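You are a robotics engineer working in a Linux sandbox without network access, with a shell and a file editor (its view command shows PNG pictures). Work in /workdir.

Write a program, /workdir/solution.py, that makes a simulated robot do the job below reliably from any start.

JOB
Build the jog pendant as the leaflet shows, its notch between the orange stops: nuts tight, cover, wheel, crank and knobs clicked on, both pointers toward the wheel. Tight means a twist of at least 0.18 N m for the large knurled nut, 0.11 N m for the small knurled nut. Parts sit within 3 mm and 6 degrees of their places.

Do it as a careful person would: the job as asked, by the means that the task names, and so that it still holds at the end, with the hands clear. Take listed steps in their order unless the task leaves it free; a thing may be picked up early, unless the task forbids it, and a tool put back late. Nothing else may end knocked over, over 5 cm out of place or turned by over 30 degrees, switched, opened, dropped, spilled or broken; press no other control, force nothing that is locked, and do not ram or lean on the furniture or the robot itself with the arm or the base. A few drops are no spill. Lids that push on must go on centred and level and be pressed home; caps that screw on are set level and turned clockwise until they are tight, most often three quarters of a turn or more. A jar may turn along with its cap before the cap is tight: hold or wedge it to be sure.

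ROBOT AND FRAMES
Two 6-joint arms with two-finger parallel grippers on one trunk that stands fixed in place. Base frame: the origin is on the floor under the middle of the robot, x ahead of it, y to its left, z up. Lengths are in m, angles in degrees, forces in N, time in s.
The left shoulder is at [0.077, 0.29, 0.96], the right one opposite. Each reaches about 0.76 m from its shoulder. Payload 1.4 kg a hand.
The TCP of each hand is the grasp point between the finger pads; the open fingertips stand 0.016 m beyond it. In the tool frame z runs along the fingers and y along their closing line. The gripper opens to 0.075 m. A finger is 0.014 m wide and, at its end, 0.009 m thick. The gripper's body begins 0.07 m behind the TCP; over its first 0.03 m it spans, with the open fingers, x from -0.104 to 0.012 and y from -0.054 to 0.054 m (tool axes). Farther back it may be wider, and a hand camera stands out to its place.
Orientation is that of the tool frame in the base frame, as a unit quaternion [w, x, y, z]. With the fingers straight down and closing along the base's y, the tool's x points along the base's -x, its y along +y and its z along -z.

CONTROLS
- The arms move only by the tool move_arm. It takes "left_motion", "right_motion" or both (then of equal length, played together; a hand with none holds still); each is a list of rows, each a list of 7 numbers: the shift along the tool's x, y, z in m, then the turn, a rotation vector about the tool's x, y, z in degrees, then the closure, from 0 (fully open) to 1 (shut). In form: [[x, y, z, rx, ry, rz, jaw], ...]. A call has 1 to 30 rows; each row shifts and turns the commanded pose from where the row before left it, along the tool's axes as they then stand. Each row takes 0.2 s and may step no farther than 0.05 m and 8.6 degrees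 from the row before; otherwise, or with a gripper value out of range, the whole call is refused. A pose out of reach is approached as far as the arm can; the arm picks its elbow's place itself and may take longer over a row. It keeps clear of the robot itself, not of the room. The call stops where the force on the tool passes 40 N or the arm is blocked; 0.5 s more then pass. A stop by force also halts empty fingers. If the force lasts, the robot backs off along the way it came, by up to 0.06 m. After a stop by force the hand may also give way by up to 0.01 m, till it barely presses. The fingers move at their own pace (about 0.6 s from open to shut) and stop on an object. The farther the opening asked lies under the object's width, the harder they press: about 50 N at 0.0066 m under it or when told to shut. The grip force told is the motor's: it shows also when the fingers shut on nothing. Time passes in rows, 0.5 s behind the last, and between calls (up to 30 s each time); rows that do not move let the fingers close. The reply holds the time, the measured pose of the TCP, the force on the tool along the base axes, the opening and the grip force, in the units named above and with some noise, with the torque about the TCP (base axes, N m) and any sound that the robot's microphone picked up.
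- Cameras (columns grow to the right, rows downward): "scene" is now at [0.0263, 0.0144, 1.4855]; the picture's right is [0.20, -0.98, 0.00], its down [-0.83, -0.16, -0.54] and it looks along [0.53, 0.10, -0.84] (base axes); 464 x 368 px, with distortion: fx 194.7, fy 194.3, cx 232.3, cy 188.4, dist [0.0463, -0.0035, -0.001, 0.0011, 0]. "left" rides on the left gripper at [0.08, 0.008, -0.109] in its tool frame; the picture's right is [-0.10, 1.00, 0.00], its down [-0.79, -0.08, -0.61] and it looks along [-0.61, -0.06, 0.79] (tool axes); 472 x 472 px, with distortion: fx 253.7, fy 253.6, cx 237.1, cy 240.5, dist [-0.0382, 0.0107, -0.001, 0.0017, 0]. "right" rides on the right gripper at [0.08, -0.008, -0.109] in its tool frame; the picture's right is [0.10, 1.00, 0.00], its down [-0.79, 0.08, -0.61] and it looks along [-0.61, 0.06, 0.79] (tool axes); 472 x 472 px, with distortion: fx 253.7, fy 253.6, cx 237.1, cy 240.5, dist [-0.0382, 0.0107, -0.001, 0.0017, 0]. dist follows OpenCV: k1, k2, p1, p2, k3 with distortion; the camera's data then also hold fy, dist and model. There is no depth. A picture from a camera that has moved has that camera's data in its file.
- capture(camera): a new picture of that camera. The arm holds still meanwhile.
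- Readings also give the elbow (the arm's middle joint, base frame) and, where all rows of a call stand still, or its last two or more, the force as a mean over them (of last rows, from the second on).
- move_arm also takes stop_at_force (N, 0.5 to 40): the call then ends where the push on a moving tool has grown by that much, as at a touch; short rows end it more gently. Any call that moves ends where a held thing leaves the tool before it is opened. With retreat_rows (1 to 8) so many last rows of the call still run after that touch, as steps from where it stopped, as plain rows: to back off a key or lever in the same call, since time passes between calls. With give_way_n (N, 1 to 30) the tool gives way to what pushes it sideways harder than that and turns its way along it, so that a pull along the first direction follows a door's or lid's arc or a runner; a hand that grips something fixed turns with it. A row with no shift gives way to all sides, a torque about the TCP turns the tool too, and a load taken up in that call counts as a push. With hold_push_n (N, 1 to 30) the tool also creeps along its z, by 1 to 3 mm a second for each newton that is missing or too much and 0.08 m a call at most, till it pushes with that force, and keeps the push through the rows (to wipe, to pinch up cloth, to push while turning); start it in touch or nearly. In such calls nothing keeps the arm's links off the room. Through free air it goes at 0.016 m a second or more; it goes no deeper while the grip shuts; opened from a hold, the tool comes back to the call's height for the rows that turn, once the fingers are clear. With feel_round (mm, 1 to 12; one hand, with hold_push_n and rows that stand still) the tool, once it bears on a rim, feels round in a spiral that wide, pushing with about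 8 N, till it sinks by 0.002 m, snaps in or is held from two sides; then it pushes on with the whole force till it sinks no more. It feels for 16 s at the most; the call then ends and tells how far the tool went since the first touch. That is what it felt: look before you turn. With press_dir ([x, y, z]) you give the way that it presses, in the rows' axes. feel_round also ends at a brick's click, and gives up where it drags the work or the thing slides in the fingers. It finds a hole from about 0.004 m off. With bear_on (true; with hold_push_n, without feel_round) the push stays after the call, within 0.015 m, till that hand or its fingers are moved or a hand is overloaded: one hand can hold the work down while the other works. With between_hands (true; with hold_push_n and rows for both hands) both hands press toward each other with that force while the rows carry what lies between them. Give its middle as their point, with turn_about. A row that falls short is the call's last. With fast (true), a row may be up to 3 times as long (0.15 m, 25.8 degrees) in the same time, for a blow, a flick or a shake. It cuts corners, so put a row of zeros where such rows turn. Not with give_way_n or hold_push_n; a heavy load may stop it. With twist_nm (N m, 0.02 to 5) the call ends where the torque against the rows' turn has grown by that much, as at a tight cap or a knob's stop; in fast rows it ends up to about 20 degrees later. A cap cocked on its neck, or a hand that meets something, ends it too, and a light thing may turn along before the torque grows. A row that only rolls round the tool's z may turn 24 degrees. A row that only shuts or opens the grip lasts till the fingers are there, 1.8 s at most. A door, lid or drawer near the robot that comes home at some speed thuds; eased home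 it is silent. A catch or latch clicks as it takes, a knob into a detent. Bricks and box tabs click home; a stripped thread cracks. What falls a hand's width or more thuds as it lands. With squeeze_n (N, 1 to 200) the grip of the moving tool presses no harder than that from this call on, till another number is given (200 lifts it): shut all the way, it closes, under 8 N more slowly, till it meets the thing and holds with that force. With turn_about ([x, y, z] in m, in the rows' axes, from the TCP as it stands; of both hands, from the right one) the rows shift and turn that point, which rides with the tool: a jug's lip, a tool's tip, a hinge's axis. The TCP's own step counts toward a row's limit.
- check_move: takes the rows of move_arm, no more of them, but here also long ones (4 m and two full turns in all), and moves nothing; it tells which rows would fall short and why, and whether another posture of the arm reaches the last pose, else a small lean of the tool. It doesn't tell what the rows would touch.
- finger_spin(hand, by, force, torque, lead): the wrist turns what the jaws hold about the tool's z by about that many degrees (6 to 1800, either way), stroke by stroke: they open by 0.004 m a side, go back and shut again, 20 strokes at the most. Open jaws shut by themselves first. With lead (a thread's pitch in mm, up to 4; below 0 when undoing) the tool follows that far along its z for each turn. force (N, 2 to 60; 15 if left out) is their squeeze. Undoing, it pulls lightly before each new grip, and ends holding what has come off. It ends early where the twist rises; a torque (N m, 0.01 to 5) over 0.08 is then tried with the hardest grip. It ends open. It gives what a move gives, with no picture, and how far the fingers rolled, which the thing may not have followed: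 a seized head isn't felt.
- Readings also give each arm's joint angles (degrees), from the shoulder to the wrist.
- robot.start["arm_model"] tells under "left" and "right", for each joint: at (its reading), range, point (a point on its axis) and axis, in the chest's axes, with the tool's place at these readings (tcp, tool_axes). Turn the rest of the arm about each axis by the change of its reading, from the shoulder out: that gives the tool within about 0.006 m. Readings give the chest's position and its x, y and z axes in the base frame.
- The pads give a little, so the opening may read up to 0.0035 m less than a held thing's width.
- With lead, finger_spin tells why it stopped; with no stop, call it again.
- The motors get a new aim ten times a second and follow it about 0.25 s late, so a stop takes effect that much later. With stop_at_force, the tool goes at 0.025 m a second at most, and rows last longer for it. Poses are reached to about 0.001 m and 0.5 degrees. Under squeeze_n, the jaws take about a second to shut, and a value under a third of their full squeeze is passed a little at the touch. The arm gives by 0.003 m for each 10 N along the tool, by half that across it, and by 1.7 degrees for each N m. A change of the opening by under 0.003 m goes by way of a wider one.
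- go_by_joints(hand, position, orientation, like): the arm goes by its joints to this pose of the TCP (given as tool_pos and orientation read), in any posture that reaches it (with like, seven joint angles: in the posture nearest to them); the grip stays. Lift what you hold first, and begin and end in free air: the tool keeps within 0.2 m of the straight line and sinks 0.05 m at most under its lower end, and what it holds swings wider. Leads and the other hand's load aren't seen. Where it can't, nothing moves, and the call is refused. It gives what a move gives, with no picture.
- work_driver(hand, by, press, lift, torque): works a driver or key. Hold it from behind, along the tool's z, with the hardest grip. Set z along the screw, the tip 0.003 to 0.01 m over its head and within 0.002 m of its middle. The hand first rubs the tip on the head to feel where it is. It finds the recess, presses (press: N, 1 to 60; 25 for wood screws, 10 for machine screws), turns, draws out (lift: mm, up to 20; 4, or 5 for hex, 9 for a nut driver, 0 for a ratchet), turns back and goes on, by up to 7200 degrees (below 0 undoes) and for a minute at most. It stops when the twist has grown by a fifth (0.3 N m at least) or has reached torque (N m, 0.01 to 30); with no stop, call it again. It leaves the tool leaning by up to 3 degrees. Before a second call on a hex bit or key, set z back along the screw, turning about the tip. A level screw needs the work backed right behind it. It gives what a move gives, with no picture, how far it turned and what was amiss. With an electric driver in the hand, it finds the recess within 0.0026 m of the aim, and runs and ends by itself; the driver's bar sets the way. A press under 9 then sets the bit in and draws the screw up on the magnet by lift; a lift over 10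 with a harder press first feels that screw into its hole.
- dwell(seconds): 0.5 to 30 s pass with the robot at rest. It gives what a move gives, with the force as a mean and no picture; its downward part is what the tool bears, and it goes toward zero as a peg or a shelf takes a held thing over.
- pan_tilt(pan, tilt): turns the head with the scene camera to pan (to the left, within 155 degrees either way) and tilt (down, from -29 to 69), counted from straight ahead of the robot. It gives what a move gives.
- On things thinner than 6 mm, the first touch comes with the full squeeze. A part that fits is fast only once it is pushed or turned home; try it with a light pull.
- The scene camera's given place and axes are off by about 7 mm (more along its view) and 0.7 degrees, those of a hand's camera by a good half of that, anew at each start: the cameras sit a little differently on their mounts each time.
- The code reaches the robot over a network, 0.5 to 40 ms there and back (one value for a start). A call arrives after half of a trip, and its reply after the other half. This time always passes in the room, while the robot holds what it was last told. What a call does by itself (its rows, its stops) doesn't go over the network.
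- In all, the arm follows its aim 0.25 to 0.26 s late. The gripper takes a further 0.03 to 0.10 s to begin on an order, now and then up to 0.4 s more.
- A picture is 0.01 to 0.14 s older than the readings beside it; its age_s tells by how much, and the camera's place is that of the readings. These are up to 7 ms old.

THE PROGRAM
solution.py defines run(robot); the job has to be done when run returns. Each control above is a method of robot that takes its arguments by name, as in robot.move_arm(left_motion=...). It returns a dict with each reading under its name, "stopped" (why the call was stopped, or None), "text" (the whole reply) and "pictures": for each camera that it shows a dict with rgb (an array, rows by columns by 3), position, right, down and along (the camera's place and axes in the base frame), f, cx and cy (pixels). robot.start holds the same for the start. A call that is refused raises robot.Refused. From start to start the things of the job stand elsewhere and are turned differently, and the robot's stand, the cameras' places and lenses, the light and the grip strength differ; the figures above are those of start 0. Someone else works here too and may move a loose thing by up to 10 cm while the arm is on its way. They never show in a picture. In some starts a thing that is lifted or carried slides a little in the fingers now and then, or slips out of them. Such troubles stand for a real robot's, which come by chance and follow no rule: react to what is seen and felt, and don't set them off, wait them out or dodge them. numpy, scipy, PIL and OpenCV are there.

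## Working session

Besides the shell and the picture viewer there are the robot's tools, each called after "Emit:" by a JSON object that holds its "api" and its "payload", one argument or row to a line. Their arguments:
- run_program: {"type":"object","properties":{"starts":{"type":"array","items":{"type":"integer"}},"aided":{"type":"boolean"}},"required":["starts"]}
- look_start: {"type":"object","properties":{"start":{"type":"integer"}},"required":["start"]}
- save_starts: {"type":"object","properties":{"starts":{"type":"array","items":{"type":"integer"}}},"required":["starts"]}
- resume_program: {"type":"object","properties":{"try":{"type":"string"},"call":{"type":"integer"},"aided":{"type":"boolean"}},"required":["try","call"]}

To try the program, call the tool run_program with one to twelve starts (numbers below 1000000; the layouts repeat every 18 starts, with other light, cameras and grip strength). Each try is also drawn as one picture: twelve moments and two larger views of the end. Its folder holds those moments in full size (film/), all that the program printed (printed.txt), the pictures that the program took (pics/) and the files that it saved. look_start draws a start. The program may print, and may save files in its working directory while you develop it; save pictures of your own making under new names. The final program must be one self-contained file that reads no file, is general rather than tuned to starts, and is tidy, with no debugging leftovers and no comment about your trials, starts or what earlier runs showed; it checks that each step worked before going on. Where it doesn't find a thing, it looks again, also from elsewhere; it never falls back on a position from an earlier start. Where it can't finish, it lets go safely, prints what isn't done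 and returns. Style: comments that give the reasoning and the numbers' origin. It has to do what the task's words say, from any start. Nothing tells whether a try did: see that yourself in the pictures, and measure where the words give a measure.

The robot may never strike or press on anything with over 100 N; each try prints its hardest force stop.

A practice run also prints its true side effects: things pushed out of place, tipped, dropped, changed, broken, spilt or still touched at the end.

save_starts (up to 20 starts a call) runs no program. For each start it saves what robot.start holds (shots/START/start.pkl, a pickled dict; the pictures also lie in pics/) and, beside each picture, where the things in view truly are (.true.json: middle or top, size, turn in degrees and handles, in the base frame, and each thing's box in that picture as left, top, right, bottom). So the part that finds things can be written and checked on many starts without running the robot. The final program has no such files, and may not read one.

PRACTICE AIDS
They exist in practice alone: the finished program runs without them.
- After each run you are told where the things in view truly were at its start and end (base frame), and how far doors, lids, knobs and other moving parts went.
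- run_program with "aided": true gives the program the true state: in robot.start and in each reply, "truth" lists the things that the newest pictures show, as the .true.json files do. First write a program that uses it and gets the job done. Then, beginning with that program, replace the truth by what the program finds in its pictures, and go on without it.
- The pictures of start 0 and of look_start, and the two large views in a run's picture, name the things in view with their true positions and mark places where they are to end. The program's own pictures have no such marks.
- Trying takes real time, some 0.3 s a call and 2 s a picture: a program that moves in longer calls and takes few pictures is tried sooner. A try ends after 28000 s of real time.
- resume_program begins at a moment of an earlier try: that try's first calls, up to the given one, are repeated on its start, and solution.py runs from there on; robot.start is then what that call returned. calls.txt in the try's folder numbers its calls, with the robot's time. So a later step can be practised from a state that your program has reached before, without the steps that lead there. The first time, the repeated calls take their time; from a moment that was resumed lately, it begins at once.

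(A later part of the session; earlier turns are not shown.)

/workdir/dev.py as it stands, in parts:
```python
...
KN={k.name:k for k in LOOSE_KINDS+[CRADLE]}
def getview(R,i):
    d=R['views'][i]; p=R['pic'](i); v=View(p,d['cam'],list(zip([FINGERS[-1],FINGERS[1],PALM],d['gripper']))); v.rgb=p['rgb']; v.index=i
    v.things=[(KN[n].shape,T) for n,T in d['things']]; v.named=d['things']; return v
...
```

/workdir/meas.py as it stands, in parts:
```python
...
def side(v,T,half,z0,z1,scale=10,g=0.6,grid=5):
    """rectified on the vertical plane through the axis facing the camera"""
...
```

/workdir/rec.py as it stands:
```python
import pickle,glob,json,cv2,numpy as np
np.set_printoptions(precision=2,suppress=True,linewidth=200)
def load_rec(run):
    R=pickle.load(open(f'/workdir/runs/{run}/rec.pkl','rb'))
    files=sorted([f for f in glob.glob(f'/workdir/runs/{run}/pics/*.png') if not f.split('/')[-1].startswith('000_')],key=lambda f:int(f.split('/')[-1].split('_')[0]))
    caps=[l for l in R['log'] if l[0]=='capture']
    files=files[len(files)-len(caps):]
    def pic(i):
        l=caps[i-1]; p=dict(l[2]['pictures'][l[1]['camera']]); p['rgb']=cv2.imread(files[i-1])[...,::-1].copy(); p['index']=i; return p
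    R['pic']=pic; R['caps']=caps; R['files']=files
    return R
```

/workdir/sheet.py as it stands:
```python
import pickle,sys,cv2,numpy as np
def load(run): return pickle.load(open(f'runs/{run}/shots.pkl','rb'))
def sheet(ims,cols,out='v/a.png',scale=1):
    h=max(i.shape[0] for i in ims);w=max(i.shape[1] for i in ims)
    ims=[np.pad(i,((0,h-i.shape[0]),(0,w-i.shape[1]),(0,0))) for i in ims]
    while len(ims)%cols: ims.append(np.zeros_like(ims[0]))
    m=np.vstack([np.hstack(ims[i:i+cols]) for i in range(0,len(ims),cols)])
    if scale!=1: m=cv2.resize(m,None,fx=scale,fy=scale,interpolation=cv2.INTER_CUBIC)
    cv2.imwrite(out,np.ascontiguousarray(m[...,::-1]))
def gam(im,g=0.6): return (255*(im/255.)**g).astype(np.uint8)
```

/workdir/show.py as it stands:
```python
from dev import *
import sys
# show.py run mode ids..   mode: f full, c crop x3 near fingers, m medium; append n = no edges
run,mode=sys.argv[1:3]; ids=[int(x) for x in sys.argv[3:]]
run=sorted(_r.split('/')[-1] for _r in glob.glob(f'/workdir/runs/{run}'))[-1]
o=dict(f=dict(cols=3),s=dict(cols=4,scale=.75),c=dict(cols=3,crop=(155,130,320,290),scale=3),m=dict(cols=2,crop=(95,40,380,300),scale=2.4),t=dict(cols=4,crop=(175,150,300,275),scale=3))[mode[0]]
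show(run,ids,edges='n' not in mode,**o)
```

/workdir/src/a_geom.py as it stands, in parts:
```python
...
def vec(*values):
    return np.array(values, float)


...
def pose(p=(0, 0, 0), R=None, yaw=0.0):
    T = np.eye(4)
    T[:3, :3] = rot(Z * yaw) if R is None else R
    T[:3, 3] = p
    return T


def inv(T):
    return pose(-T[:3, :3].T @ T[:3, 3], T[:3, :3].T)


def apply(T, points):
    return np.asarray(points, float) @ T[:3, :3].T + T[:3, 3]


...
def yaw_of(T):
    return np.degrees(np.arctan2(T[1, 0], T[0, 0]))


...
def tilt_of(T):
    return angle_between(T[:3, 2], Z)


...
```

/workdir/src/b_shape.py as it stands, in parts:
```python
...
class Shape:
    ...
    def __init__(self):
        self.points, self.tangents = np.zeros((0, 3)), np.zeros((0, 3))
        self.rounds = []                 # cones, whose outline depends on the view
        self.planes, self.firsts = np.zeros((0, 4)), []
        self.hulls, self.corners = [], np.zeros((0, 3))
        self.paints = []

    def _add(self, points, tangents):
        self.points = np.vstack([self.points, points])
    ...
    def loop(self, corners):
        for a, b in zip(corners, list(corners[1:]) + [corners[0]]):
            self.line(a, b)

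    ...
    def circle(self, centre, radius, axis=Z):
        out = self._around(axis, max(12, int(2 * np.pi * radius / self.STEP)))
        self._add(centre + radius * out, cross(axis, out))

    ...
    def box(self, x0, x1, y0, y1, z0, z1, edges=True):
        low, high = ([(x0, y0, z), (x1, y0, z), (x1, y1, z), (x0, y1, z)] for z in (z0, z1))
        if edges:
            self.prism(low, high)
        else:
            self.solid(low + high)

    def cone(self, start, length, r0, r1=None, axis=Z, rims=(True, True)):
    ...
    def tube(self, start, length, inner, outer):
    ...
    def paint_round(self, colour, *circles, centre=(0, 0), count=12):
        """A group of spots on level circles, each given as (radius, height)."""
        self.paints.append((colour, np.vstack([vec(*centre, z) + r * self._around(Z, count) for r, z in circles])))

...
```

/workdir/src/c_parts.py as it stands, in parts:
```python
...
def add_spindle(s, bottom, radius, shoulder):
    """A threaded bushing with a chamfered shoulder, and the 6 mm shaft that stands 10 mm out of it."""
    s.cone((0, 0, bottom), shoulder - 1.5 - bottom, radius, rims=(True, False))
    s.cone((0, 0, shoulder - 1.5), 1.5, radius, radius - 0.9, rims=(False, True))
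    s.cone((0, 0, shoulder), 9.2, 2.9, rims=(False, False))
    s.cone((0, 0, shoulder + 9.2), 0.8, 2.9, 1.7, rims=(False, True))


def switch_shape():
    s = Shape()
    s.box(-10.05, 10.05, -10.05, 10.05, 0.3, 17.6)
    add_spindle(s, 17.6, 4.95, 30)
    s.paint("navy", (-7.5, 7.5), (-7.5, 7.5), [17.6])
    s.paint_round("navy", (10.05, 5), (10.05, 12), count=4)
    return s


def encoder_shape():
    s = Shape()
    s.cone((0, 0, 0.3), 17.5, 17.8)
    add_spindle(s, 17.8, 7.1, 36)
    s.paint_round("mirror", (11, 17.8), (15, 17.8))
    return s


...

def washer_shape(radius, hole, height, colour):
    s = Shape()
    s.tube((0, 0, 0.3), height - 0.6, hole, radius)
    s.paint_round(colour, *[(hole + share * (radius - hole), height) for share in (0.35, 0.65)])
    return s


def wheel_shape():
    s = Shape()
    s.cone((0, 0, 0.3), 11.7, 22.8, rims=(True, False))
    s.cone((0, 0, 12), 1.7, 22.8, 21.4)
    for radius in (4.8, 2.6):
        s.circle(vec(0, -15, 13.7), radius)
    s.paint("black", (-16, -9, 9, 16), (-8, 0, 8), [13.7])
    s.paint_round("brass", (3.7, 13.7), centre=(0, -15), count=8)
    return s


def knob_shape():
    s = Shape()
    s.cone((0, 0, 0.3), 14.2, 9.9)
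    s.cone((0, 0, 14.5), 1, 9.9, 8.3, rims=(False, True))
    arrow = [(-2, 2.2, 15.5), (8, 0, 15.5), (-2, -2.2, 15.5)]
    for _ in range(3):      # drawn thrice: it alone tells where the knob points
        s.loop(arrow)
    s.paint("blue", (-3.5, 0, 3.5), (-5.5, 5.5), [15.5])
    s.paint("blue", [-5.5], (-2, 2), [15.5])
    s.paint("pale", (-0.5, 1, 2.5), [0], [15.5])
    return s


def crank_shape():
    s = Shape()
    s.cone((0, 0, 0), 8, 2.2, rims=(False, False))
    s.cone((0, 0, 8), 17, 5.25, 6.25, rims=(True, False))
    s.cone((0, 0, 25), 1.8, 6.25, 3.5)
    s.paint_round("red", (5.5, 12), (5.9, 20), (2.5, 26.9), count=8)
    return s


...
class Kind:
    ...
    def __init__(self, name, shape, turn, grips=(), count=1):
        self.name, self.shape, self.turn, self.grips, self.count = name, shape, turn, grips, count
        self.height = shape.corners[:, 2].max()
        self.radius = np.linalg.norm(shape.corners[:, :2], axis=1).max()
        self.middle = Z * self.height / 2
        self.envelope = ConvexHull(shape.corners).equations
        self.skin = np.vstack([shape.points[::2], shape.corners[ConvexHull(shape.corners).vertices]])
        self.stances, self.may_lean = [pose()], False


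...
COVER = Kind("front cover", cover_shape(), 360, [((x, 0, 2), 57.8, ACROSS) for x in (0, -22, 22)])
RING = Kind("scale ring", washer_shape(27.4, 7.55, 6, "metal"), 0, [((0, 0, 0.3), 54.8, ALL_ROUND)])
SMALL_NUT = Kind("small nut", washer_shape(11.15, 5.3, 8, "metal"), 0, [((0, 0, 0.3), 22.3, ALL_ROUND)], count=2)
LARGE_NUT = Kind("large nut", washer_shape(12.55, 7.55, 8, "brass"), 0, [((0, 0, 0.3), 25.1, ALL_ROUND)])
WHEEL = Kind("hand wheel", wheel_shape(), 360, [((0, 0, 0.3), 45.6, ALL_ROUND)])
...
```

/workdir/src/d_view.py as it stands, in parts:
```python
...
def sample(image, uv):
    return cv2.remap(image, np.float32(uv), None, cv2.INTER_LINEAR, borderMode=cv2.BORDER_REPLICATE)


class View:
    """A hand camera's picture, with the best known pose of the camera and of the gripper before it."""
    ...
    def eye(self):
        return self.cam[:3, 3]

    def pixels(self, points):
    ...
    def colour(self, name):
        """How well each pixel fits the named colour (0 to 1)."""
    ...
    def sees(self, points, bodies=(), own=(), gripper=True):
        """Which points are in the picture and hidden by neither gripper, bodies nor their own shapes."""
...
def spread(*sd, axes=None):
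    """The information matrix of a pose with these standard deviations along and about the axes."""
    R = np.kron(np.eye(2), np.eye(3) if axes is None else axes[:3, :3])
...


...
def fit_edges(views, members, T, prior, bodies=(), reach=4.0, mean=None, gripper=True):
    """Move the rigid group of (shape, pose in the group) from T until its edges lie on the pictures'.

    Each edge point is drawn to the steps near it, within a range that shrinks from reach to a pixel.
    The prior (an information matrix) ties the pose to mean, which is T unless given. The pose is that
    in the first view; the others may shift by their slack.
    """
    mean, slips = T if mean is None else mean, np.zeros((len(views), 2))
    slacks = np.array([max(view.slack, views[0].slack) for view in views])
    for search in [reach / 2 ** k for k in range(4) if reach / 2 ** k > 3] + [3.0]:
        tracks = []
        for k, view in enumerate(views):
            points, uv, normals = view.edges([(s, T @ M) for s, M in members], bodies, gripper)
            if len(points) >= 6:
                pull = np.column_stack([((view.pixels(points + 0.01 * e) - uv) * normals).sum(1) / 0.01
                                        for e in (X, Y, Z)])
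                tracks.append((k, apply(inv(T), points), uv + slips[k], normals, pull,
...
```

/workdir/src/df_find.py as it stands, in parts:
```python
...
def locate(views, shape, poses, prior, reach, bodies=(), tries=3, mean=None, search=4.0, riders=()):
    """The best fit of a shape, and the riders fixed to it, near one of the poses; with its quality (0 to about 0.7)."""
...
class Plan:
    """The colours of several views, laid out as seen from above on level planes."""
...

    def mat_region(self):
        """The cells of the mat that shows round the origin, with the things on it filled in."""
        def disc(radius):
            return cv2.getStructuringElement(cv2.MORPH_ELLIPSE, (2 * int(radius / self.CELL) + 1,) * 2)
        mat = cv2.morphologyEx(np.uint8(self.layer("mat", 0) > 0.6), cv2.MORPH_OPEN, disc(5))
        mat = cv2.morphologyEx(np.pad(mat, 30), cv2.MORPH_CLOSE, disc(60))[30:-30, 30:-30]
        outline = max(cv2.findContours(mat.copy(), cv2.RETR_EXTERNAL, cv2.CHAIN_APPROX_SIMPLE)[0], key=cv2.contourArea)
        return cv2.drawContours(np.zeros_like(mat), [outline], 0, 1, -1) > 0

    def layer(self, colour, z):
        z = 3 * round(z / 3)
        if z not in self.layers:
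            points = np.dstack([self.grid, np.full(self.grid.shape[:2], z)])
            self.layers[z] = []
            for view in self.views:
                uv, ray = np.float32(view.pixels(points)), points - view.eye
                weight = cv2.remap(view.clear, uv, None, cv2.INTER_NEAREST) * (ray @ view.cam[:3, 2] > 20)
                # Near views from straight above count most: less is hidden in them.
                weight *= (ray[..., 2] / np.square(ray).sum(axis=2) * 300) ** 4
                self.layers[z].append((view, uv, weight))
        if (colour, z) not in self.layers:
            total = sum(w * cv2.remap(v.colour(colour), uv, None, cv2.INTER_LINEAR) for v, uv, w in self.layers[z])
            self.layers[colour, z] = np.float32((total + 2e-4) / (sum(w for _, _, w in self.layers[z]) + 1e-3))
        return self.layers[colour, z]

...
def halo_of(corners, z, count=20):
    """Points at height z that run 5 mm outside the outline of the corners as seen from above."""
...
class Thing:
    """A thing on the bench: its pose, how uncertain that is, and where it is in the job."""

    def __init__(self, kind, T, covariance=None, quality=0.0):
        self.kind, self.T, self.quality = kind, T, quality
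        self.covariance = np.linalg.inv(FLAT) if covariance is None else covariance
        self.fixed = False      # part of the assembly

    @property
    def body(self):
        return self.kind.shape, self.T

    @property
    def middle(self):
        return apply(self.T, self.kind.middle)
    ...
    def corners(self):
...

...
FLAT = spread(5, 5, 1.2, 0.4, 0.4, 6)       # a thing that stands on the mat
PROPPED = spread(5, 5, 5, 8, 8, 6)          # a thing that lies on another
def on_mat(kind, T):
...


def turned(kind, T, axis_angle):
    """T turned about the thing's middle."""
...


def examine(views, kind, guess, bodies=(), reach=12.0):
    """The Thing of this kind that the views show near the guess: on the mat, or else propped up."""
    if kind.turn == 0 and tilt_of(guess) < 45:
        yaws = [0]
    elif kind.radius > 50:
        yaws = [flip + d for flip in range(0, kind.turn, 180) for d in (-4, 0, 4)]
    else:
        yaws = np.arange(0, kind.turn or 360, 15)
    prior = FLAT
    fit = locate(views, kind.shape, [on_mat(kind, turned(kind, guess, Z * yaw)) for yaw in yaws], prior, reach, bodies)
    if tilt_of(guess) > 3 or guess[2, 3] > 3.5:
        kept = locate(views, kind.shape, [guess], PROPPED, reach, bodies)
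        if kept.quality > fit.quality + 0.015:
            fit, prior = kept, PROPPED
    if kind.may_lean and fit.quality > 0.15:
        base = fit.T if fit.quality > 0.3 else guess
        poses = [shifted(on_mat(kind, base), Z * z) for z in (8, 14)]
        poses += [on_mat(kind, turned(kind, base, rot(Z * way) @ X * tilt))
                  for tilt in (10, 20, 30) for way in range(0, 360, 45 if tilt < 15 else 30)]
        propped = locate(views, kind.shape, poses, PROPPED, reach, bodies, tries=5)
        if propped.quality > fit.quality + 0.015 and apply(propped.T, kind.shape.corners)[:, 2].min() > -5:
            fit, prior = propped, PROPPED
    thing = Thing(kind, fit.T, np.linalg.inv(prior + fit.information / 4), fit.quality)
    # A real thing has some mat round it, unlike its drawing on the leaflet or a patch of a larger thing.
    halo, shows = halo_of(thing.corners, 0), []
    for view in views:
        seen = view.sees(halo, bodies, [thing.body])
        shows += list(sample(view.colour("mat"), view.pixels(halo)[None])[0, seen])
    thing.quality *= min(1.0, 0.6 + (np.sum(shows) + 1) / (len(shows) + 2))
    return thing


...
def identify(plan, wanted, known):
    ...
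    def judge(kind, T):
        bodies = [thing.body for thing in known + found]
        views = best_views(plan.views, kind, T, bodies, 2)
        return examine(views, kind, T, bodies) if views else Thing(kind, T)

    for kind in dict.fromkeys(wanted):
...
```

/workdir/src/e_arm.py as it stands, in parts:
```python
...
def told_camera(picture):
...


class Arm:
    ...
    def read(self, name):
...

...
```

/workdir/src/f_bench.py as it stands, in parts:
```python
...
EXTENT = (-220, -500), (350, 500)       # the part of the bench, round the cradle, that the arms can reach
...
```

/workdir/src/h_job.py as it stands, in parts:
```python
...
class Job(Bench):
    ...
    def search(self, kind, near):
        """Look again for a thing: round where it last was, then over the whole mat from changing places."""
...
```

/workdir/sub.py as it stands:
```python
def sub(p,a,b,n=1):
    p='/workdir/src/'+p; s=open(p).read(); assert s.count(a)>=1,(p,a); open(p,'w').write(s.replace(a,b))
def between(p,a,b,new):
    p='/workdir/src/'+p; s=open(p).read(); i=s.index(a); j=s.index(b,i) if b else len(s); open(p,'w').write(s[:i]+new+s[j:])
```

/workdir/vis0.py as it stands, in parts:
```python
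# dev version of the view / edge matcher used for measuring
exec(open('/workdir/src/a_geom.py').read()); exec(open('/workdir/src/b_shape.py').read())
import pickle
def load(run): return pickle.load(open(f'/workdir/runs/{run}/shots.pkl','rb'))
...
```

```bash
cd /workdir; cat > t_dims.py <<'E'
from dev import *
import collections,re,sys
def spindle(s,bottom,radius,shoulder,top,r):
    s.cone((0, 0, bottom), shoulder - 1.5 - bottom, radius, rims=(True, False))
    s.cone((0, 0, shoulder - 1.5), 1.5, radius, radius - 0.9, rims=(False, True))
    s.cone((0, 0, shoulder), top-.8-shoulder, r, rims=(False, False))
    s.cone((0, 0, top-.8), 0.8, r, 1.7, rims=(False, True))
def sw(a,z0,h,r,sh,top,rs):
    s=Shape(); s.box(-a,a,-a,a,z0,h); spindle(s,h,r,sh,top,rs); return s
def en(a,z0,h,r,sh,top,rs):
    s=Shape(); s.cone((0,0,z0),h-z0,a); spindle(s,h,r,sh,top,rs); return s
def wa(r,hole,z0,h):
    s=Shape(); s.tube((0,0,z0),h-z0,hole,r); return s
def kn(r,z0,h,top,rt):
    s=Shape(); s.cone((0,0,z0),h-z0,r); s.cone((0,0,h),top-h,r,rt,rims=(False,True)); s.loop([(-2,2.2,top),(8,0,top),(-2,-2.2,top)]); return s
def cr(z0,r0,h,r1,top,rt):
    s=Shape(); s.cone((0,0,0),z0,2.2,rims=(False,False)); s.cone((0,0,z0),h-z0,r0,r1,rims=(True,False)); s.cone((0,0,h),top-h,r1,rt); return s
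def wh(r,z0,h,top,rt):
    s=Shape(); s.cone((0,0,z0),h-z0,r,rims=(True,False)); s.cone((0,0,h),top-h,r,rt); s.circle(vec(0,-15,top),4.8); s.circle(vec(0,-15,top),2.6); return s
M={'rotary switch':(sw,[10.05,.3,17.6,4.95,30,40,2.9]),'encoder':(en,[17.5+.3,.3,17.8,7.1,36,46,2.9]),'scale ring':(wa,[27.4,7.55,.3,5.7]),'small nut':(wa,[11.15,5.3,.3,7.7]),'large nut':(wa,[12.55,7.55,.3,7.7]),'knob':(kn,[9.9,.3,14.5,15.5,8.3]),'crank':(cr,[8,5.25,25,6.25,26.8,3.5]),'hand wheel':(wh,[22.8,.3,12,13.7,21.4])}
n=sys.argv[1]; kind=KN[n]; data=[]
for run in ['022_start1','022_start16','022_start3','022_start5','022_start13','019_start16','019_start3','019_start13','019_start5','017_start1','017_start13','015_start5']:
    R=load_rec(run); lines=open(f'runs/{run}/log.txt').read().split('\n'); c=[]
    for j,l in enumerate(lines):
        if ' look  #' in l and j and ' q=' in lines[j-1] and float(re.search(r'q=([\d.]+)',lines[j-1]).group(1))>0.5 and int(re.search(r' n=(\d+)',lines[j-1]).group(1))>120:
            i=int(l.split('#')[1]); d=R['views'][i]
            for k,(m,T) in enumerate(d['things']):
                if m==n and abs(T[2,3])<2 and tilt_of(T)<2: c.append((np.linalg.norm(T[:3,3]-d['cam'][:3,3]),i,k))
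    used=[]
    for dist,i,k in sorted(c):
        if dist>250 or len(used)>=4: break
        if any(np.linalg.norm(R['views'][i]['cam'][:3,3]-e)<25 and k==kk for e,kk in used): continue
        v=getview(R,i); T=v.things[k][1]; bodies=v.things[:k]+v.things[k+1:]
        if v.sees(apply(T,np.vstack([s for _,s in kind.shape.paints])),bodies).mean()<0.6: continue
        T=on_mat(kind,pose(T[:3,3],yaw=yaw_of(T))); T[2,3]=0
        f=locate([v],kind.shape,[T],spread(8,8,.01,.01,.01,4),6,bodies)
        if f.quality>0.42: data.append((v,f.T,[b for b in bodies if np.linalg.norm(b[1][:3,3]-T[:3,3])<150])); used.append((v.eye,k))
fn,p=M[n]; p=np.array(p,float)
def score(p):
    s=fn(*p); return np.mean([fit_edges([v],[(s,pose())],T,spread(8,8,.01,.01,.01,4),b,3).support for v,T,b in data])
def bias(p):
    s=fn(*p); z=[]
    for v,T,b in data:
        for _ in range(2): T=fit_edges([v],[(s,pose())],T,spread(8,8,8,.4,.4,4),b,3).T
        z.append(T[2,3])
    return 'bias %.2f sd %.2f'%(np.mean(z),np.std(z))
print(n,len(data),p,'%.3f'%score(p),bias(p))
for it in range(2):
    for k in range(len(p)):
        d=np.array([-.5,-.25,0,.25,.5])*(1 if it==0 else .7); sc=[score(p+np.eye(len(p))[k]*x) for x in d]; c=np.polyfit(d,sc,2)
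        p[k]+=np.clip(-c[1]/2/c[0],d[0],d[-1]) if c[0]<0 else d[np.argmax(sc)]
print('   ->',p,'%.3f'%score(p),bias(p))
E
(for k in "rotary switch" "scale ring" "small nut" "hand wheel"; do python3 t_dims.py "$k"; done > /tmp/a1 2>&1 & for k in encoder "large nut" knob crank; do python3 t_dims.py "$k"; done >/tmp/a2 2>&1; wait); cat /tmp/a1 /tmp/a2
```

```text
rotary switch 25 [10.05  0.3  17.6   4.95 30.   40.    2.9 ] 0.581 bias -3.29 sd 1.21
   -> [ 9.75  0.4  17.61  4.87 29.5  39.81  3.09] 0.603 bias 0.87 sd 1.54
scale ring 6 [27.4   7.55  0.3   5.7 ] 0.564 bias -3.33 sd 2.52
   -> [26.88  7.97  1.15  4.85] 0.618 bias 0.08 sd 1.23
small nut 10 [11.15  5.3   0.3   7.7 ] 0.617 bias 1.58 sd 1.66
   -> [11.2   5.59 -0.12  7.62] 0.626 bias -0.26 sd 1.53
hand wheel 4 [22.8  0.3 12.  13.7 21.4] 0.683 bias 1.52 sd 1.08
   -> [22.94  0.36 11.84 13.77 21.66] 0.695 bias 0.37 sd 0.86
encoder 8 [17.8  0.3 17.8  7.1 36.  46.   2.9] 0.610 bias -1.08 sd 3.06
   -> [17.93  0.79 17.79  6.96 36.4  46.21  2.92] 0.614 bias -1.89 sd 3.65
large nut 14 [12.55  7.55  0.3   7.7 ] 0.628 bias 3.39 sd 2.25
   -> [12.93  7.31  1.03  7.82] 0.650 bias 0.56 sd 1.75
knob 22 [ 9.9  0.3 14.5 15.5  8.3] 0.580 bias -2.24 sd 2.29
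   -> [ 9.64  0.13 14.3  15.8   8.06] 0.598 bias -0.04 sd 1.88
crank 18 [ 8.    5.25 25.    6.25 26.8   3.5 ] 0.546 bias -1.96 sd 1.43
   -> [ 7.15  5.3  24.44  6.   26.29  4.24] 0.578 bias -0.57 sd 1.91
```

```bash
cd /workdir; grep -h "seated " runs/022_start*/log.txt runs/019_start*/log.txt | sed 's/.*seated //; s/  */ /g; s/#.*//' | sort | awk '{print}' | cut -c1-100 | awk '{k=$1 $2; if (c[k]++<7) print}'
```

```text
back shell 0.62 [0.2 0.6 -0.2 0.5 -0.1 0.2] [0.2 0.6 14.2] [True, True] 
back shell 0.64 [0.4 0.1 0.2 0.9 -0.0 0.1] [0.4 0.1 14.6] [True, True] 
back shell 0.66 [-0.2 0.0 0.1 0.7 0.1 0.1] [-0.2 0.0 14.5] [True, True] 
back shell 0.67 [-0.3 0.6 0.0 0.4 0.1 0.2] [-0.3 0.6 14.4] [True, True] 
back shell 0.68 [-0.2 0.4 0.2 0.6 -0.1 0.1] [-0.2 0.4 14.6] [True, True] 
board 0.65 [0.4 -0.7 -0.6 -1.2 -0.5 -0.2] [6.1 -0.5 21.2] 
board 0.69 [-0.1 0.2 0.1 0.1 0.4 -0.4] [6.1 0.1 21.9] 
board 0.70 [0.1 -0.4 -0.5 -0.7 -0.4 -0.0] [5.8 -0.3 21.3] 
cable gland 0.53 [1.0 0.0 -1.2 0.2 -3.6 0.5] [-84.1 -0.0 19.0] [True, True] 
cable gland 0.54 [1.1 -0.1 -1.1 -0.0 -3.5 0.1] [-84.3 0.3 19.1] [True, True] 
cable gland 0.57 [1.2 -0.2 -1.0 0.6 -4.2 0.5] [-84.8 0.0 19.2] [True, True] 
cable gland 0.59 [1.3 -0.5 -1.4 0.4 -3.3 0.3] [-84.6 -0.3 18.8] [True, True] 
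circuit board 0.63 [0.6 -0.3 -0.3 -0.4 0.0 -0.0] [6.7 -0.0 21.5] [True, True] 
circuit board 0.65 [0.5 -0.4 -0.3 -0.1 -0.1 -0.3] [6.9 -0.5 21.5] [True, True] 
circuit board 0.66 [0.3 0.1 0.0 -0.2 0.2 -0.1] [6.5 0.1 21.8] [True, True] 
circuit board 0.67 [0.7 -0.1 -0.4 0.4 -0.3 -0.1] [6.4 -0.3 21.4] [True, True] 
circuit board 0.69 [0.6 -0.4 -0.5 -0.0 -0.1 -0.2] [6.7 -0.3 21.3] [True, True] 
cover 0.67 [-0.7 -0.2 1.6 0.5 0.8 0.2] [0.4 0.1 34.3] 
cover 0.69 [-1.1 -0.4 1.9 -0.0 0.1 -0.2] [0.3 -0.5 34.6] 
encoder 0.58 [0.8 1.3 0.0 -0.1 0.4 -0.2] [47.3 1.4 23.4] [True, True] 
encoder 0.60 [0.4 -0.3 0.3 0.0 -0.3 -0.6] [47.2 -0.1 23.7] [True, True] 
encoder 0.61 [0.7 0.4 0.5 -0.1 0.4 -0.5] [46.5 -0.3 23.9] 
encoder 0.62 [0.5 0.6 1.5 0.2 -0.2 0.1] [47.3 -0.0 24.9] [True, True] 
encoder 0.63 [0.0 -0.4 0.2 -0.1 0.7 0.1] [45.8 -0.9 23.5] 
encoder 0.65 [0.3 -0.4 -0.3 0.4 -0.4 1.7] [46.3 -1.4 23.1] [True, True] 
encoder 0.66 [0.2 -0.7 0.7 1.0 0.7 1.9] [46.5 -1.5 24.1] [True, True] 
far switch 0.48 [0.7 0.4 -0.3 1.2 0.2 -0.2] [-9.5 0.0 23.0] 
far switch 0.58 [-0.4 -0.3 -0.1 -0.4 0.5 -0.9] [-10.4 -1.0 23.3] 
front cover 0.57 [-0.0 -0.2 0.8 -1.1 0.3 -0.2] [-0.3 -0.7 33.5] [True, True] 
front cover 0.63 [0.3 0.1 1.4 -0.9 -0.2 -0.2] [-0.0 0.2 34.1] [True, True] 
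front cover 0.64 [-0.6 0.1 -0.4 -1.1 0.3 0.3] [-0.0 -0.5 32.3] [True, True] 
front cover 0.65 [-0.0 0.1 0.9 1.0 -0.1 -0.0] [-0.0 -0.5 33.6] [True, True] 
gland 0.58 [-0.0 -0.2 -0.3 -0.7 -1.3 -0.3] [-85.5 -0.5 19.9] 
gland 0.58 [0.3 -0.2 -0.9 -0.1 -3.4 -0.9] [-85.3 -0.0 19.3] 
near switch 0.42 [1.0 -0.3 2.3 -0.7 2.0 2.0] [-42.9 0.3 25.7] 
near switch 0.53 [0.4 0.2 -0.3 1.0 1.0 0.9] [-44.0 -0.1 23.1] 
near switch 0.59 [0.0 0.8 1.0 0.3 0.5 -0.8] [-44.1 0.1 24.4] 
ring 0.65 [-0.0 0.4 0.2 0.4 1.2 0.3] [48.1 0.8 45.0] 
rotary switch 0.56 [-0.8 0.5 -0.0 1.0 1.1 0.8] [-44.2 0.8 23.3] [True, True] 
rotary switch 0.58 [-0.4 -0.1 0.5 -0.0 1.5 -0.9] [-43.6 -0.5 23.9] [True, True] 
rotary switch 0.60 [-0.3 0.4 -0.3 1.3 1.3 -1.3] [-9.3 -0.1 23.1] [True, True] 
rotary switch 0.60 [-0.4 -0.2 0.4 1.0 0.9 1.7] [-43.6 -0.4 23.8] [True, True] 
rotary switch 0.60 [-0.5 -0.3 0.2 0.3 0.6 -0.6] [-10.0 -0.1 23.6] [True, True] 
rotary switch 0.61 [-0.2 0.1 -0.1 0.9 1.3 0.4] [-9.8 -0.4 23.3] [True, True] 
rotary switch 0.61 [-0.4 0.4 0.2 0.9 0.5 0.7] [-9.6 0.5 23.6] [True, True] 
scale ring 0.63 [0.0 -0.1 0.2 0.4 -0.0 -6.7] [46.1 -0.7 44.9] [True, True] 
scale ring 0.64 [-0.3 0.5 0.5 0.2 0.0 7.4] [46.5 0.1 45.3] [True, True] 
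scale ring 0.67 [-1.0 2.2 -0.4 0.5 -0.2 -0.0] [45.1 1.6 44.3] [True, False] 
scale ring 0.70 [-0.2 0.6 -0.1 0.3 0.1 7.2] [45.8 -0.3 44.7] [True, True] 
scale ring 0.73 [-0.8 -0.1 -0.2 0.4 0.1 6.7] [45.6 -1.3 44.6] [True, True] 
shell 0.62 [0.0 0.2 0.2 0.1 0.3 -0.3] [0.0 0.2 14.6] 
shell 0.63 [-0.3 0.3 0.1 0.4 -0.1 0.2] [-0.3 0.3 14.5] 
shell 0.66 [-0.4 0.1 -0.1 -0.0 0.1 0.0] [-0.4 0.1 14.3] 
```

```bash
cd /workdir; python3 - <<'E'
s=open('t_dims.py').read()
s=s.replace("M={","""def co(l,w,z0,h,r1,r2):
    s=Shape(); s.box(-l,l,-w,w,z0,h)
    for x,r in zip((-44,-10,46),(r1,r1,r2)): s.circle(vec(x,0,h),r)
    return s
M={'front cover':(co,[78,29.05,.3,12.7,5.3,7.3]),""")
s=s.replace("dist>250","dist>270")
open('t_dims.py','w').write(s)
E
python3 t_dims.py "front cover"; python3 - <<'E'
import json,glob
for t in json.load(open(glob.glob('/workdir/shots/0/pics/*scene*.true.json')[0] if glob.glob('/workdir/shots/0/pics/*scene*.true.json') else glob.glob('/workdir/shots/0/*scene*.true.json')[0])):
    print(t['name'],t.get('size'),t.get('centre'))
E
```

```text
front cover 39 [78.   29.05  0.3  12.7   5.3   7.3 ] 0.685 bias 0.12 sd 0.72
   -> [78.04 29.    0.12 12.72  5.34  7.2 ] 0.686 bias -0.02 sd 0.73Traceback (most recent call last):
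  File "<stdin>", line 3, in <module>
TypeError: string indices must be integers, not 'str'
```

```bash
cd /workdir; python3 - <<'E'
import json,glob
f=[x for x in glob.glob('/workdir/shots/0/**/*.true.json',recursive=True) if 'scene' in x][0]
d=json.load(open(f)); d=d if isinstance(d,list) else [v for v in d.values() if isinstance(v,list)][0]
for t in d: print({k:v for k,v in t.items() if k in('name','size','centre','middle','top')})
E
python3 show.py 022_start3 m 268 267
```

```text
{'name': 'back shell', 'centre': [0.497, 0.197, 0.749], 'size': [0.058, 0.156, 0.018]}
{'name': 'circuit board', 'centre': [0.616, 0.274, 0.749], 'size': [0.049, 0.132, 0.018]}
{'name': 'round encoder', 'centre': [0.598, 0.035, 0.763], 'size': [0.036, 0.035, 0.046]}
{'name': 'rotary switch', 'centre': [0.663, 0.052, 0.76], 'size': [0.02, 0.02, 0.04]}
{'name': 'rotary switch', 'centre': [0.478, 0.364, 0.76], 'size': [0.02, 0.02, 0.04]}
{'name': 'cable gland', 'centre': [0.423, 0.379, 0.747], 'size': [0.019, 0.036, 0.014]}
{'name': 'scale ring', 'centre': [0.393, -0.11, 0.745], 'size': [0.055, 0.055, 0.006]}
{'name': 'front cover', 'centre': [0.448, -0.022, 0.746], 'size': [0.058, 0.156, 0.013]}
{'name': 'large knurled nut', 'centre': [0.429, -0.113, 0.748], 'size': [0.027, 0.025, 0.008]}
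{'name': 'hand wheel', 'centre': [0.513, -0.101, 0.747], 'size': [0.046, 0.046, 0.014]}
{'name': 'small knurled nut', 'centre': [0.462, -0.16, 0.744], 'size': [0.024, 0.022, 0.008]}
{'name': 'small knurled nut', 'centre': [0.533, -0.179, 0.744], 'size': [0.024, 0.022, 0.008]}
{'name': 'selector knob', 'centre': [0.561, -0.014, 0.748], 'size': [0.021, 0.02, 0.016]}
{'name': 'selector knob', 'centre': [0.661, 0.006, 0.748], 'size': [0.021, 0.02, 0.016]}
{'name': 'assembly cradle', 'centre': [0.45, 0.08, 0.752], 'size': [0.1, 0.19, 0.023]}
{'name': 'handwheel pendant', 'centre': [0.46, -0.668, 1.022], 'size': [0.073, 0.201, 0.03]}
```

View /workdir/v/a.png

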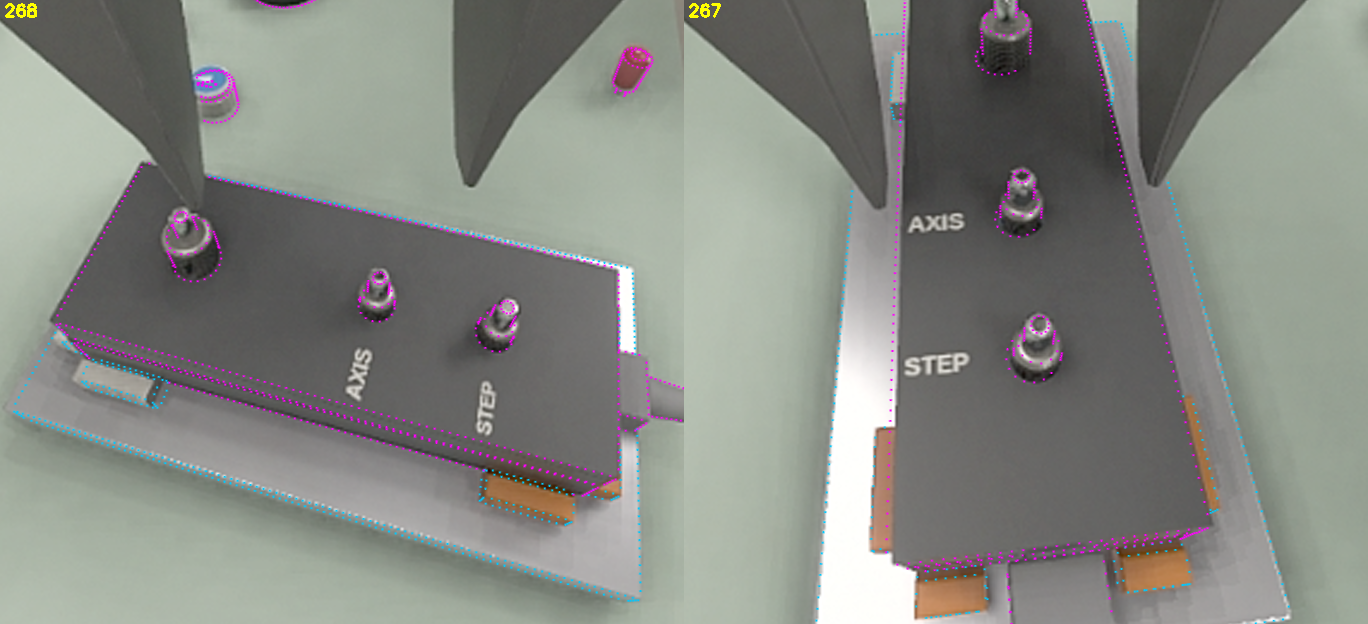

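```bash
cd /workdir
python3 - <<'E'
from sub import *
# --- shapes
sub('c_parts.py','s.box(-10.05, 10.05, -10.05, 10.05, 0.3, 17.6)\n    add_spindle(s, 17.6, 4.95, 30)','s.box(-9.8, 9.8, -9.8, 9.8, 0.4, 17.6)\n    add_spindle(s, 17.6, 4.9, 29.7)')
sub('c_parts.py','s.paint_round("navy", (10.05, 5), (10.05, 12), count=4)','s.paint_round("navy", (9.8, 5), (9.8, 12), count=4)')
sub('c_parts.py','s.cone((0, 0, shoulder), 9.2, 2.9, rims=(False, False))\n    s.cone((0, 0, shoulder + 9.2), 0.8, 2.9, 1.7, rims=(False, True))','s.cone((0, 0, shoulder), 9.3, 3, rims=(False, False))\n    s.cone((0, 0, shoulder + 9.3), 0.8, 3, 1.7, rims=(False, True))')
sub('c_parts.py','s.cone((0, 0, 0.3), 17.5, 17.8)\n    add_spindle(s, 17.8, 7.1, 36)','s.cone((0, 0, 0.6), 17.2, 17.8)\n    add_spindle(s, 17.8, 7, 36.1)')
sub('c_parts.py','''def washer_shape(radius, hole, height, colour):
    s = Shape()
    s.tube((0, 0, 0.3), height - 0.6, hole, radius)''','''def washer_shape(radius, hole, bottom, height, colour):
    s = Shape()
    s.tube((0, 0, bottom), height - bottom, hole, radius)''')
sub('c_parts.py','washer_shape(27.4, 7.55, 6, "metal")','washer_shape(26.95, 7.9, 1.1, 5, "metal")')
sub('c_parts.py','washer_shape(11.15, 5.3, 8, "metal")','washer_shape(11.2, 5.55, 0.2, 7.65, "metal")')
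sub('c_parts.py','washer_shape(12.55, 7.55, 8, "brass")','washer_shape(12.9, 7.35, 0.9, 7.8, "brass")')
sub('c_parts.py','s.cone((0, 0, 0.3), 11.7, 22.8, rims=(True, False))\n    s.cone((0, 0, 12), 1.7, 22.8, 21.4)','s.cone((0, 0, 0.3), 11.55, 22.95, rims=(True, False))\n    s.cone((0, 0, 11.85), 1.85, 22.95, 21.65)')
sub('c_parts.py','''s.cone((0, 0, 0.3), 14.2, 9.9)
    s.cone((0, 0, 14.5), 1, 9.9, 8.3, rims=(False, True))
    arrow = [(-2, 2.2, 15.5), (8, 0, 15.5), (-2, -2.2, 15.5)]''','''s.cone((0, 0, 0.2), 14.1, 9.65)
    s.cone((0, 0, 14.3), 1.5, 9.65, 8.05, rims=(False, True))
    arrow = [(-2, 2.2, 15.8), (8, 0, 15.8), (-2, -2.2, 15.8)]''')
sub('c_parts.py','[15.5])','[15.8])')
sub('c_parts.py','''s.cone((0, 0, 0), 8, 2.2, rims=(False, False))
    s.cone((0, 0, 8), 17, 5.25, 6.25, rims=(True, False))
    s.cone((0, 0, 25), 1.8, 6.25, 3.5)''','''s.cone((0, 0, 0), 7.4, 2.2, rims=(False, False))
    s.cone((0, 0, 7.4), 17.1, 5.3, 6, rims=(True, False))
    s.cone((0, 0, 24.5), 1.8, 6, 4.2)''')
sub('c_parts.py','''        self.height = shape.corners[:, 2].max()''','''        shape.round = turn == 0
        shape.corners[shape.corners[:, 2] < 1.2, 2] = 0     # below the bevels
        self.height = shape.corners[:, 2].max()''')
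sub('b_shape.py','''        self.paints = []
''','''        self.paints = []
        self.round = False               # whether it looks the same at any turn about z
''')
sub('d_view.py','''    slacks = np.array(''','''    if len(members) == 1 and members[0][0].round:
        prior = prior + 1e4 * np.outer(*[np.r_[0, 0, 0, T[:3, 2]]] * 2)
    slacks = np.array(''')
# --- mat
between('df_find.py','    def mat_region(self):','    def layer(','''    def mat_region(self):
        """The cells of the mat, with the things on it filled in: a rectangle, less what hides its far side."""
        def disc(radius):
            return cv2.getStructuringElement(cv2.MORPH_ELLIPSE, (2 * int(radius / self.CELL) + 1,) * 2)
        mat = cv2.morphologyEx(np.uint8(self.layer("mat", 0) > 0.6), cv2.MORPH_OPEN, disc(5))
        patches = cv2.connectedComponents(mat, connectivity=4)[1]
        mat = np.uint8(patches == 1 + np.bincount(patches.ravel(), minlength=2)[1:].argmax())
        mat = cv2.morphologyEx(np.pad(mat, 30), cv2.MORPH_CLOSE, disc(60))[30:-30, 30:-30] > 0
        rows, columns = mat.sum(axis=1), mat.sum(axis=0)
        mat &= (rows > 0.3 * rows.max())[:, None] & (columns > 0.3 * columns.max())
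        return np.maximum.accumulate(mat[::-1])[::-1] & np.maximum.accumulate(mat.any(axis=1))[:, None]

''')
sub('df_find.py','''    thing = Thing(kind, fit.T, np.linalg.inv(prior + fit.information / 4), fit.quality)
    # A real thing has some mat round it, unlike its drawing on the leaflet or a patch of a larger thing.
    halo, shows = halo_of(thing.corners, 0), []
    for view in views:
        seen = view.sees(halo, bodies, [thing.body])
        shows += list(sample(view.colour("mat"), view.pixels(halo)[None])[0, seen])
    thing.quality *= min(1.0, 0.6 + (np.sum(shows) + 1) / (len(shows) + 2))
    return thing
''','''    return Thing(kind, fit.T, fit.quality)


def mat_round(views, thing, bodies):
    """The share of the thing's outline beside which the mat shows."""
    halo, shows = halo_of(thing.corners, 0), []
    for view in views:
        seen = view.sees(halo, bodies, [thing.body])
        shows += list(sample(view.colour("mat"), view.pixels(halo)[None])[0, seen])
    return (np.sum(shows) + 1) / (len(shows) + 2)
''')
sub('df_find.py','''        return examine(views, kind, T, bodies) if views else Thing(kind, T)
''','''        thing = examine(views, kind, T, bodies) if views else Thing(kind, T)
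        # A real thing has some mat round it, unlike its drawing on the leaflet or a patch of a larger thing.
        thing.quality *= min(1.0, 0.6 + mat_round(views, thing, bodies))
        return thing
''')
sub('df_find.py','''    prior = FLAT
    fit = locate(views, kind.shape, [on_mat(kind, turned(kind, guess, Z * yaw)) for yaw in yaws], prior, reach, bodies)''','''    fit = locate(views, kind.shape, [on_mat(kind, turned(kind, guess, Z * yaw)) for yaw in yaws], FLAT, reach, bodies)''')
sub('df_find.py','fit, prior = kept, PROPPED','fit = kept')
sub('df_find.py','fit, prior = propped, PROPPED','fit = propped')
sub('df_find.py','''    """A thing on the bench: its pose, how uncertain that is, and where it is in the job."""

    def __init__(self, kind, T, covariance=None, quality=0.0):
        self.kind, self.T, self.quality = kind, T, quality
        self.covariance = np.linalg.inv(FLAT) if covariance is None else covariance
''','''    """A thing on the bench: its pose, and how well the pictures showed it."""

    def __init__(self, kind, T, quality=0.0):
        self.kind, self.T, self.quality = kind, T, quality
''')
E
cat > t_mat.py <<'E'
from dev import *
for run in ['022_start1','022_start16','022_start3','022_start5','022_start13','019_start16']:
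    R=load_rec(run); n=int([l for l in open(f'runs/{run}/log.txt') if ' found ' in l][0].split()[0])
    ncap=sum(l[0]=='capture' for l in R['log'][:n+1])
    views=[getview(R,i) for i in R['views'] if i<=ncap]; o=[]
    for k in (6,9,12,18,99):
        plan=Plan(views[:k],*EXTENT); reg=plan.mat_region()
        x,y=np.moveaxis(plan.grid,-1,0); o.append('%d..%d,%d..%d'%(x[reg].min(),x[reg].max(),y[reg].min(),y[reg].max()))
    print(run,*o)
R=load_rec('022_start16'); print([l for l in open('runs/022_start16/log.txt') if 'inspect cable' in l][:2])
E
python3 t_mat.py
```

```text
022_start1 -127..257,-370..355 -127..262,-370..370 -127..265,-370..370 -127..265,-370..370 -127..270,-370..370
022_start16 -127..265,-365..292 -127..267,-365..370 -127..267,-365..372 -127..267,-365..372 -127..270,-367..372
022_start3 -127..255,-367..317 -127..267,-367..370 -127..267,-367..375 -127..267,-367..375 -127..267,-367..375
022_start5 -127..257,-365..282 -127..257,-367..370 -127..262,-367..372 -127..265,-367..372 -127..267,-372..372
022_start13 -127..257,-365..265 -127..265,-367..367 -127..270,-367..372 -127..270,-367..372 -127..270,-370..372
019_start16 -127..265,-365..295 -127..267,-365..370 -127..267,-365..372 -127..267,-365..372 -127..267,-367..372
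[' 342  464s inspect cable gland 0.30 [0.2 -1.4 -0.9 0.1 0.1 -0.5] tilt 0.23 [-121.0 216.8 5.7] #149\n', ' 382  532s inspect cable gland 0.27 [-1.3 2.2 -0.0 0.0 0.0 0.0] tilt 0.04 [-122.6 219.6 6.5] #167\n']
```

```bash
cd /workdir; python3 - <<'E'
from dev import *
import json
im=cv2.imread('runs/022_start3/pics/000_scene.png')[...,::-1]
R=load_rec('022_start3'); p=dict(R['log'][0][2]['pictures']['scene']); p['rgb']=im
st=list(R['check'].values())[-1]; base=st['arms'][0]['base']; print(inv(base)[:3,3], st['arms'][0]['errors'][6:])
v=View(p,told_camera(p),[]); out=cv2.resize(gam(im,.7),None,fx=3,fy=3,interpolation=cv2.INTER_CUBIC)
cy=inv(base)[1,3]
for d,c in ((400,(255,0,0)),(440,(0,255,0)),(480,(0,0,255))):
    for z in (0,):
        for x in range(-300,900,30):
            u=v.pixels(vec(x,cy+d,z)); cv2.circle(out,tuple((u*3+1).astype(int)),2,c,-1)
    for z in range(700,1300,25):
        u=v.pixels(vec(1150,cy+d,z)); cv2.circle(out,tuple((u*3+1).astype(int)),1,c,-1)
sheet([out[500:,100:800]],1)
E
```

```text
[458.55 186.04 747.48] [10.71 -3.59 11.08]
```

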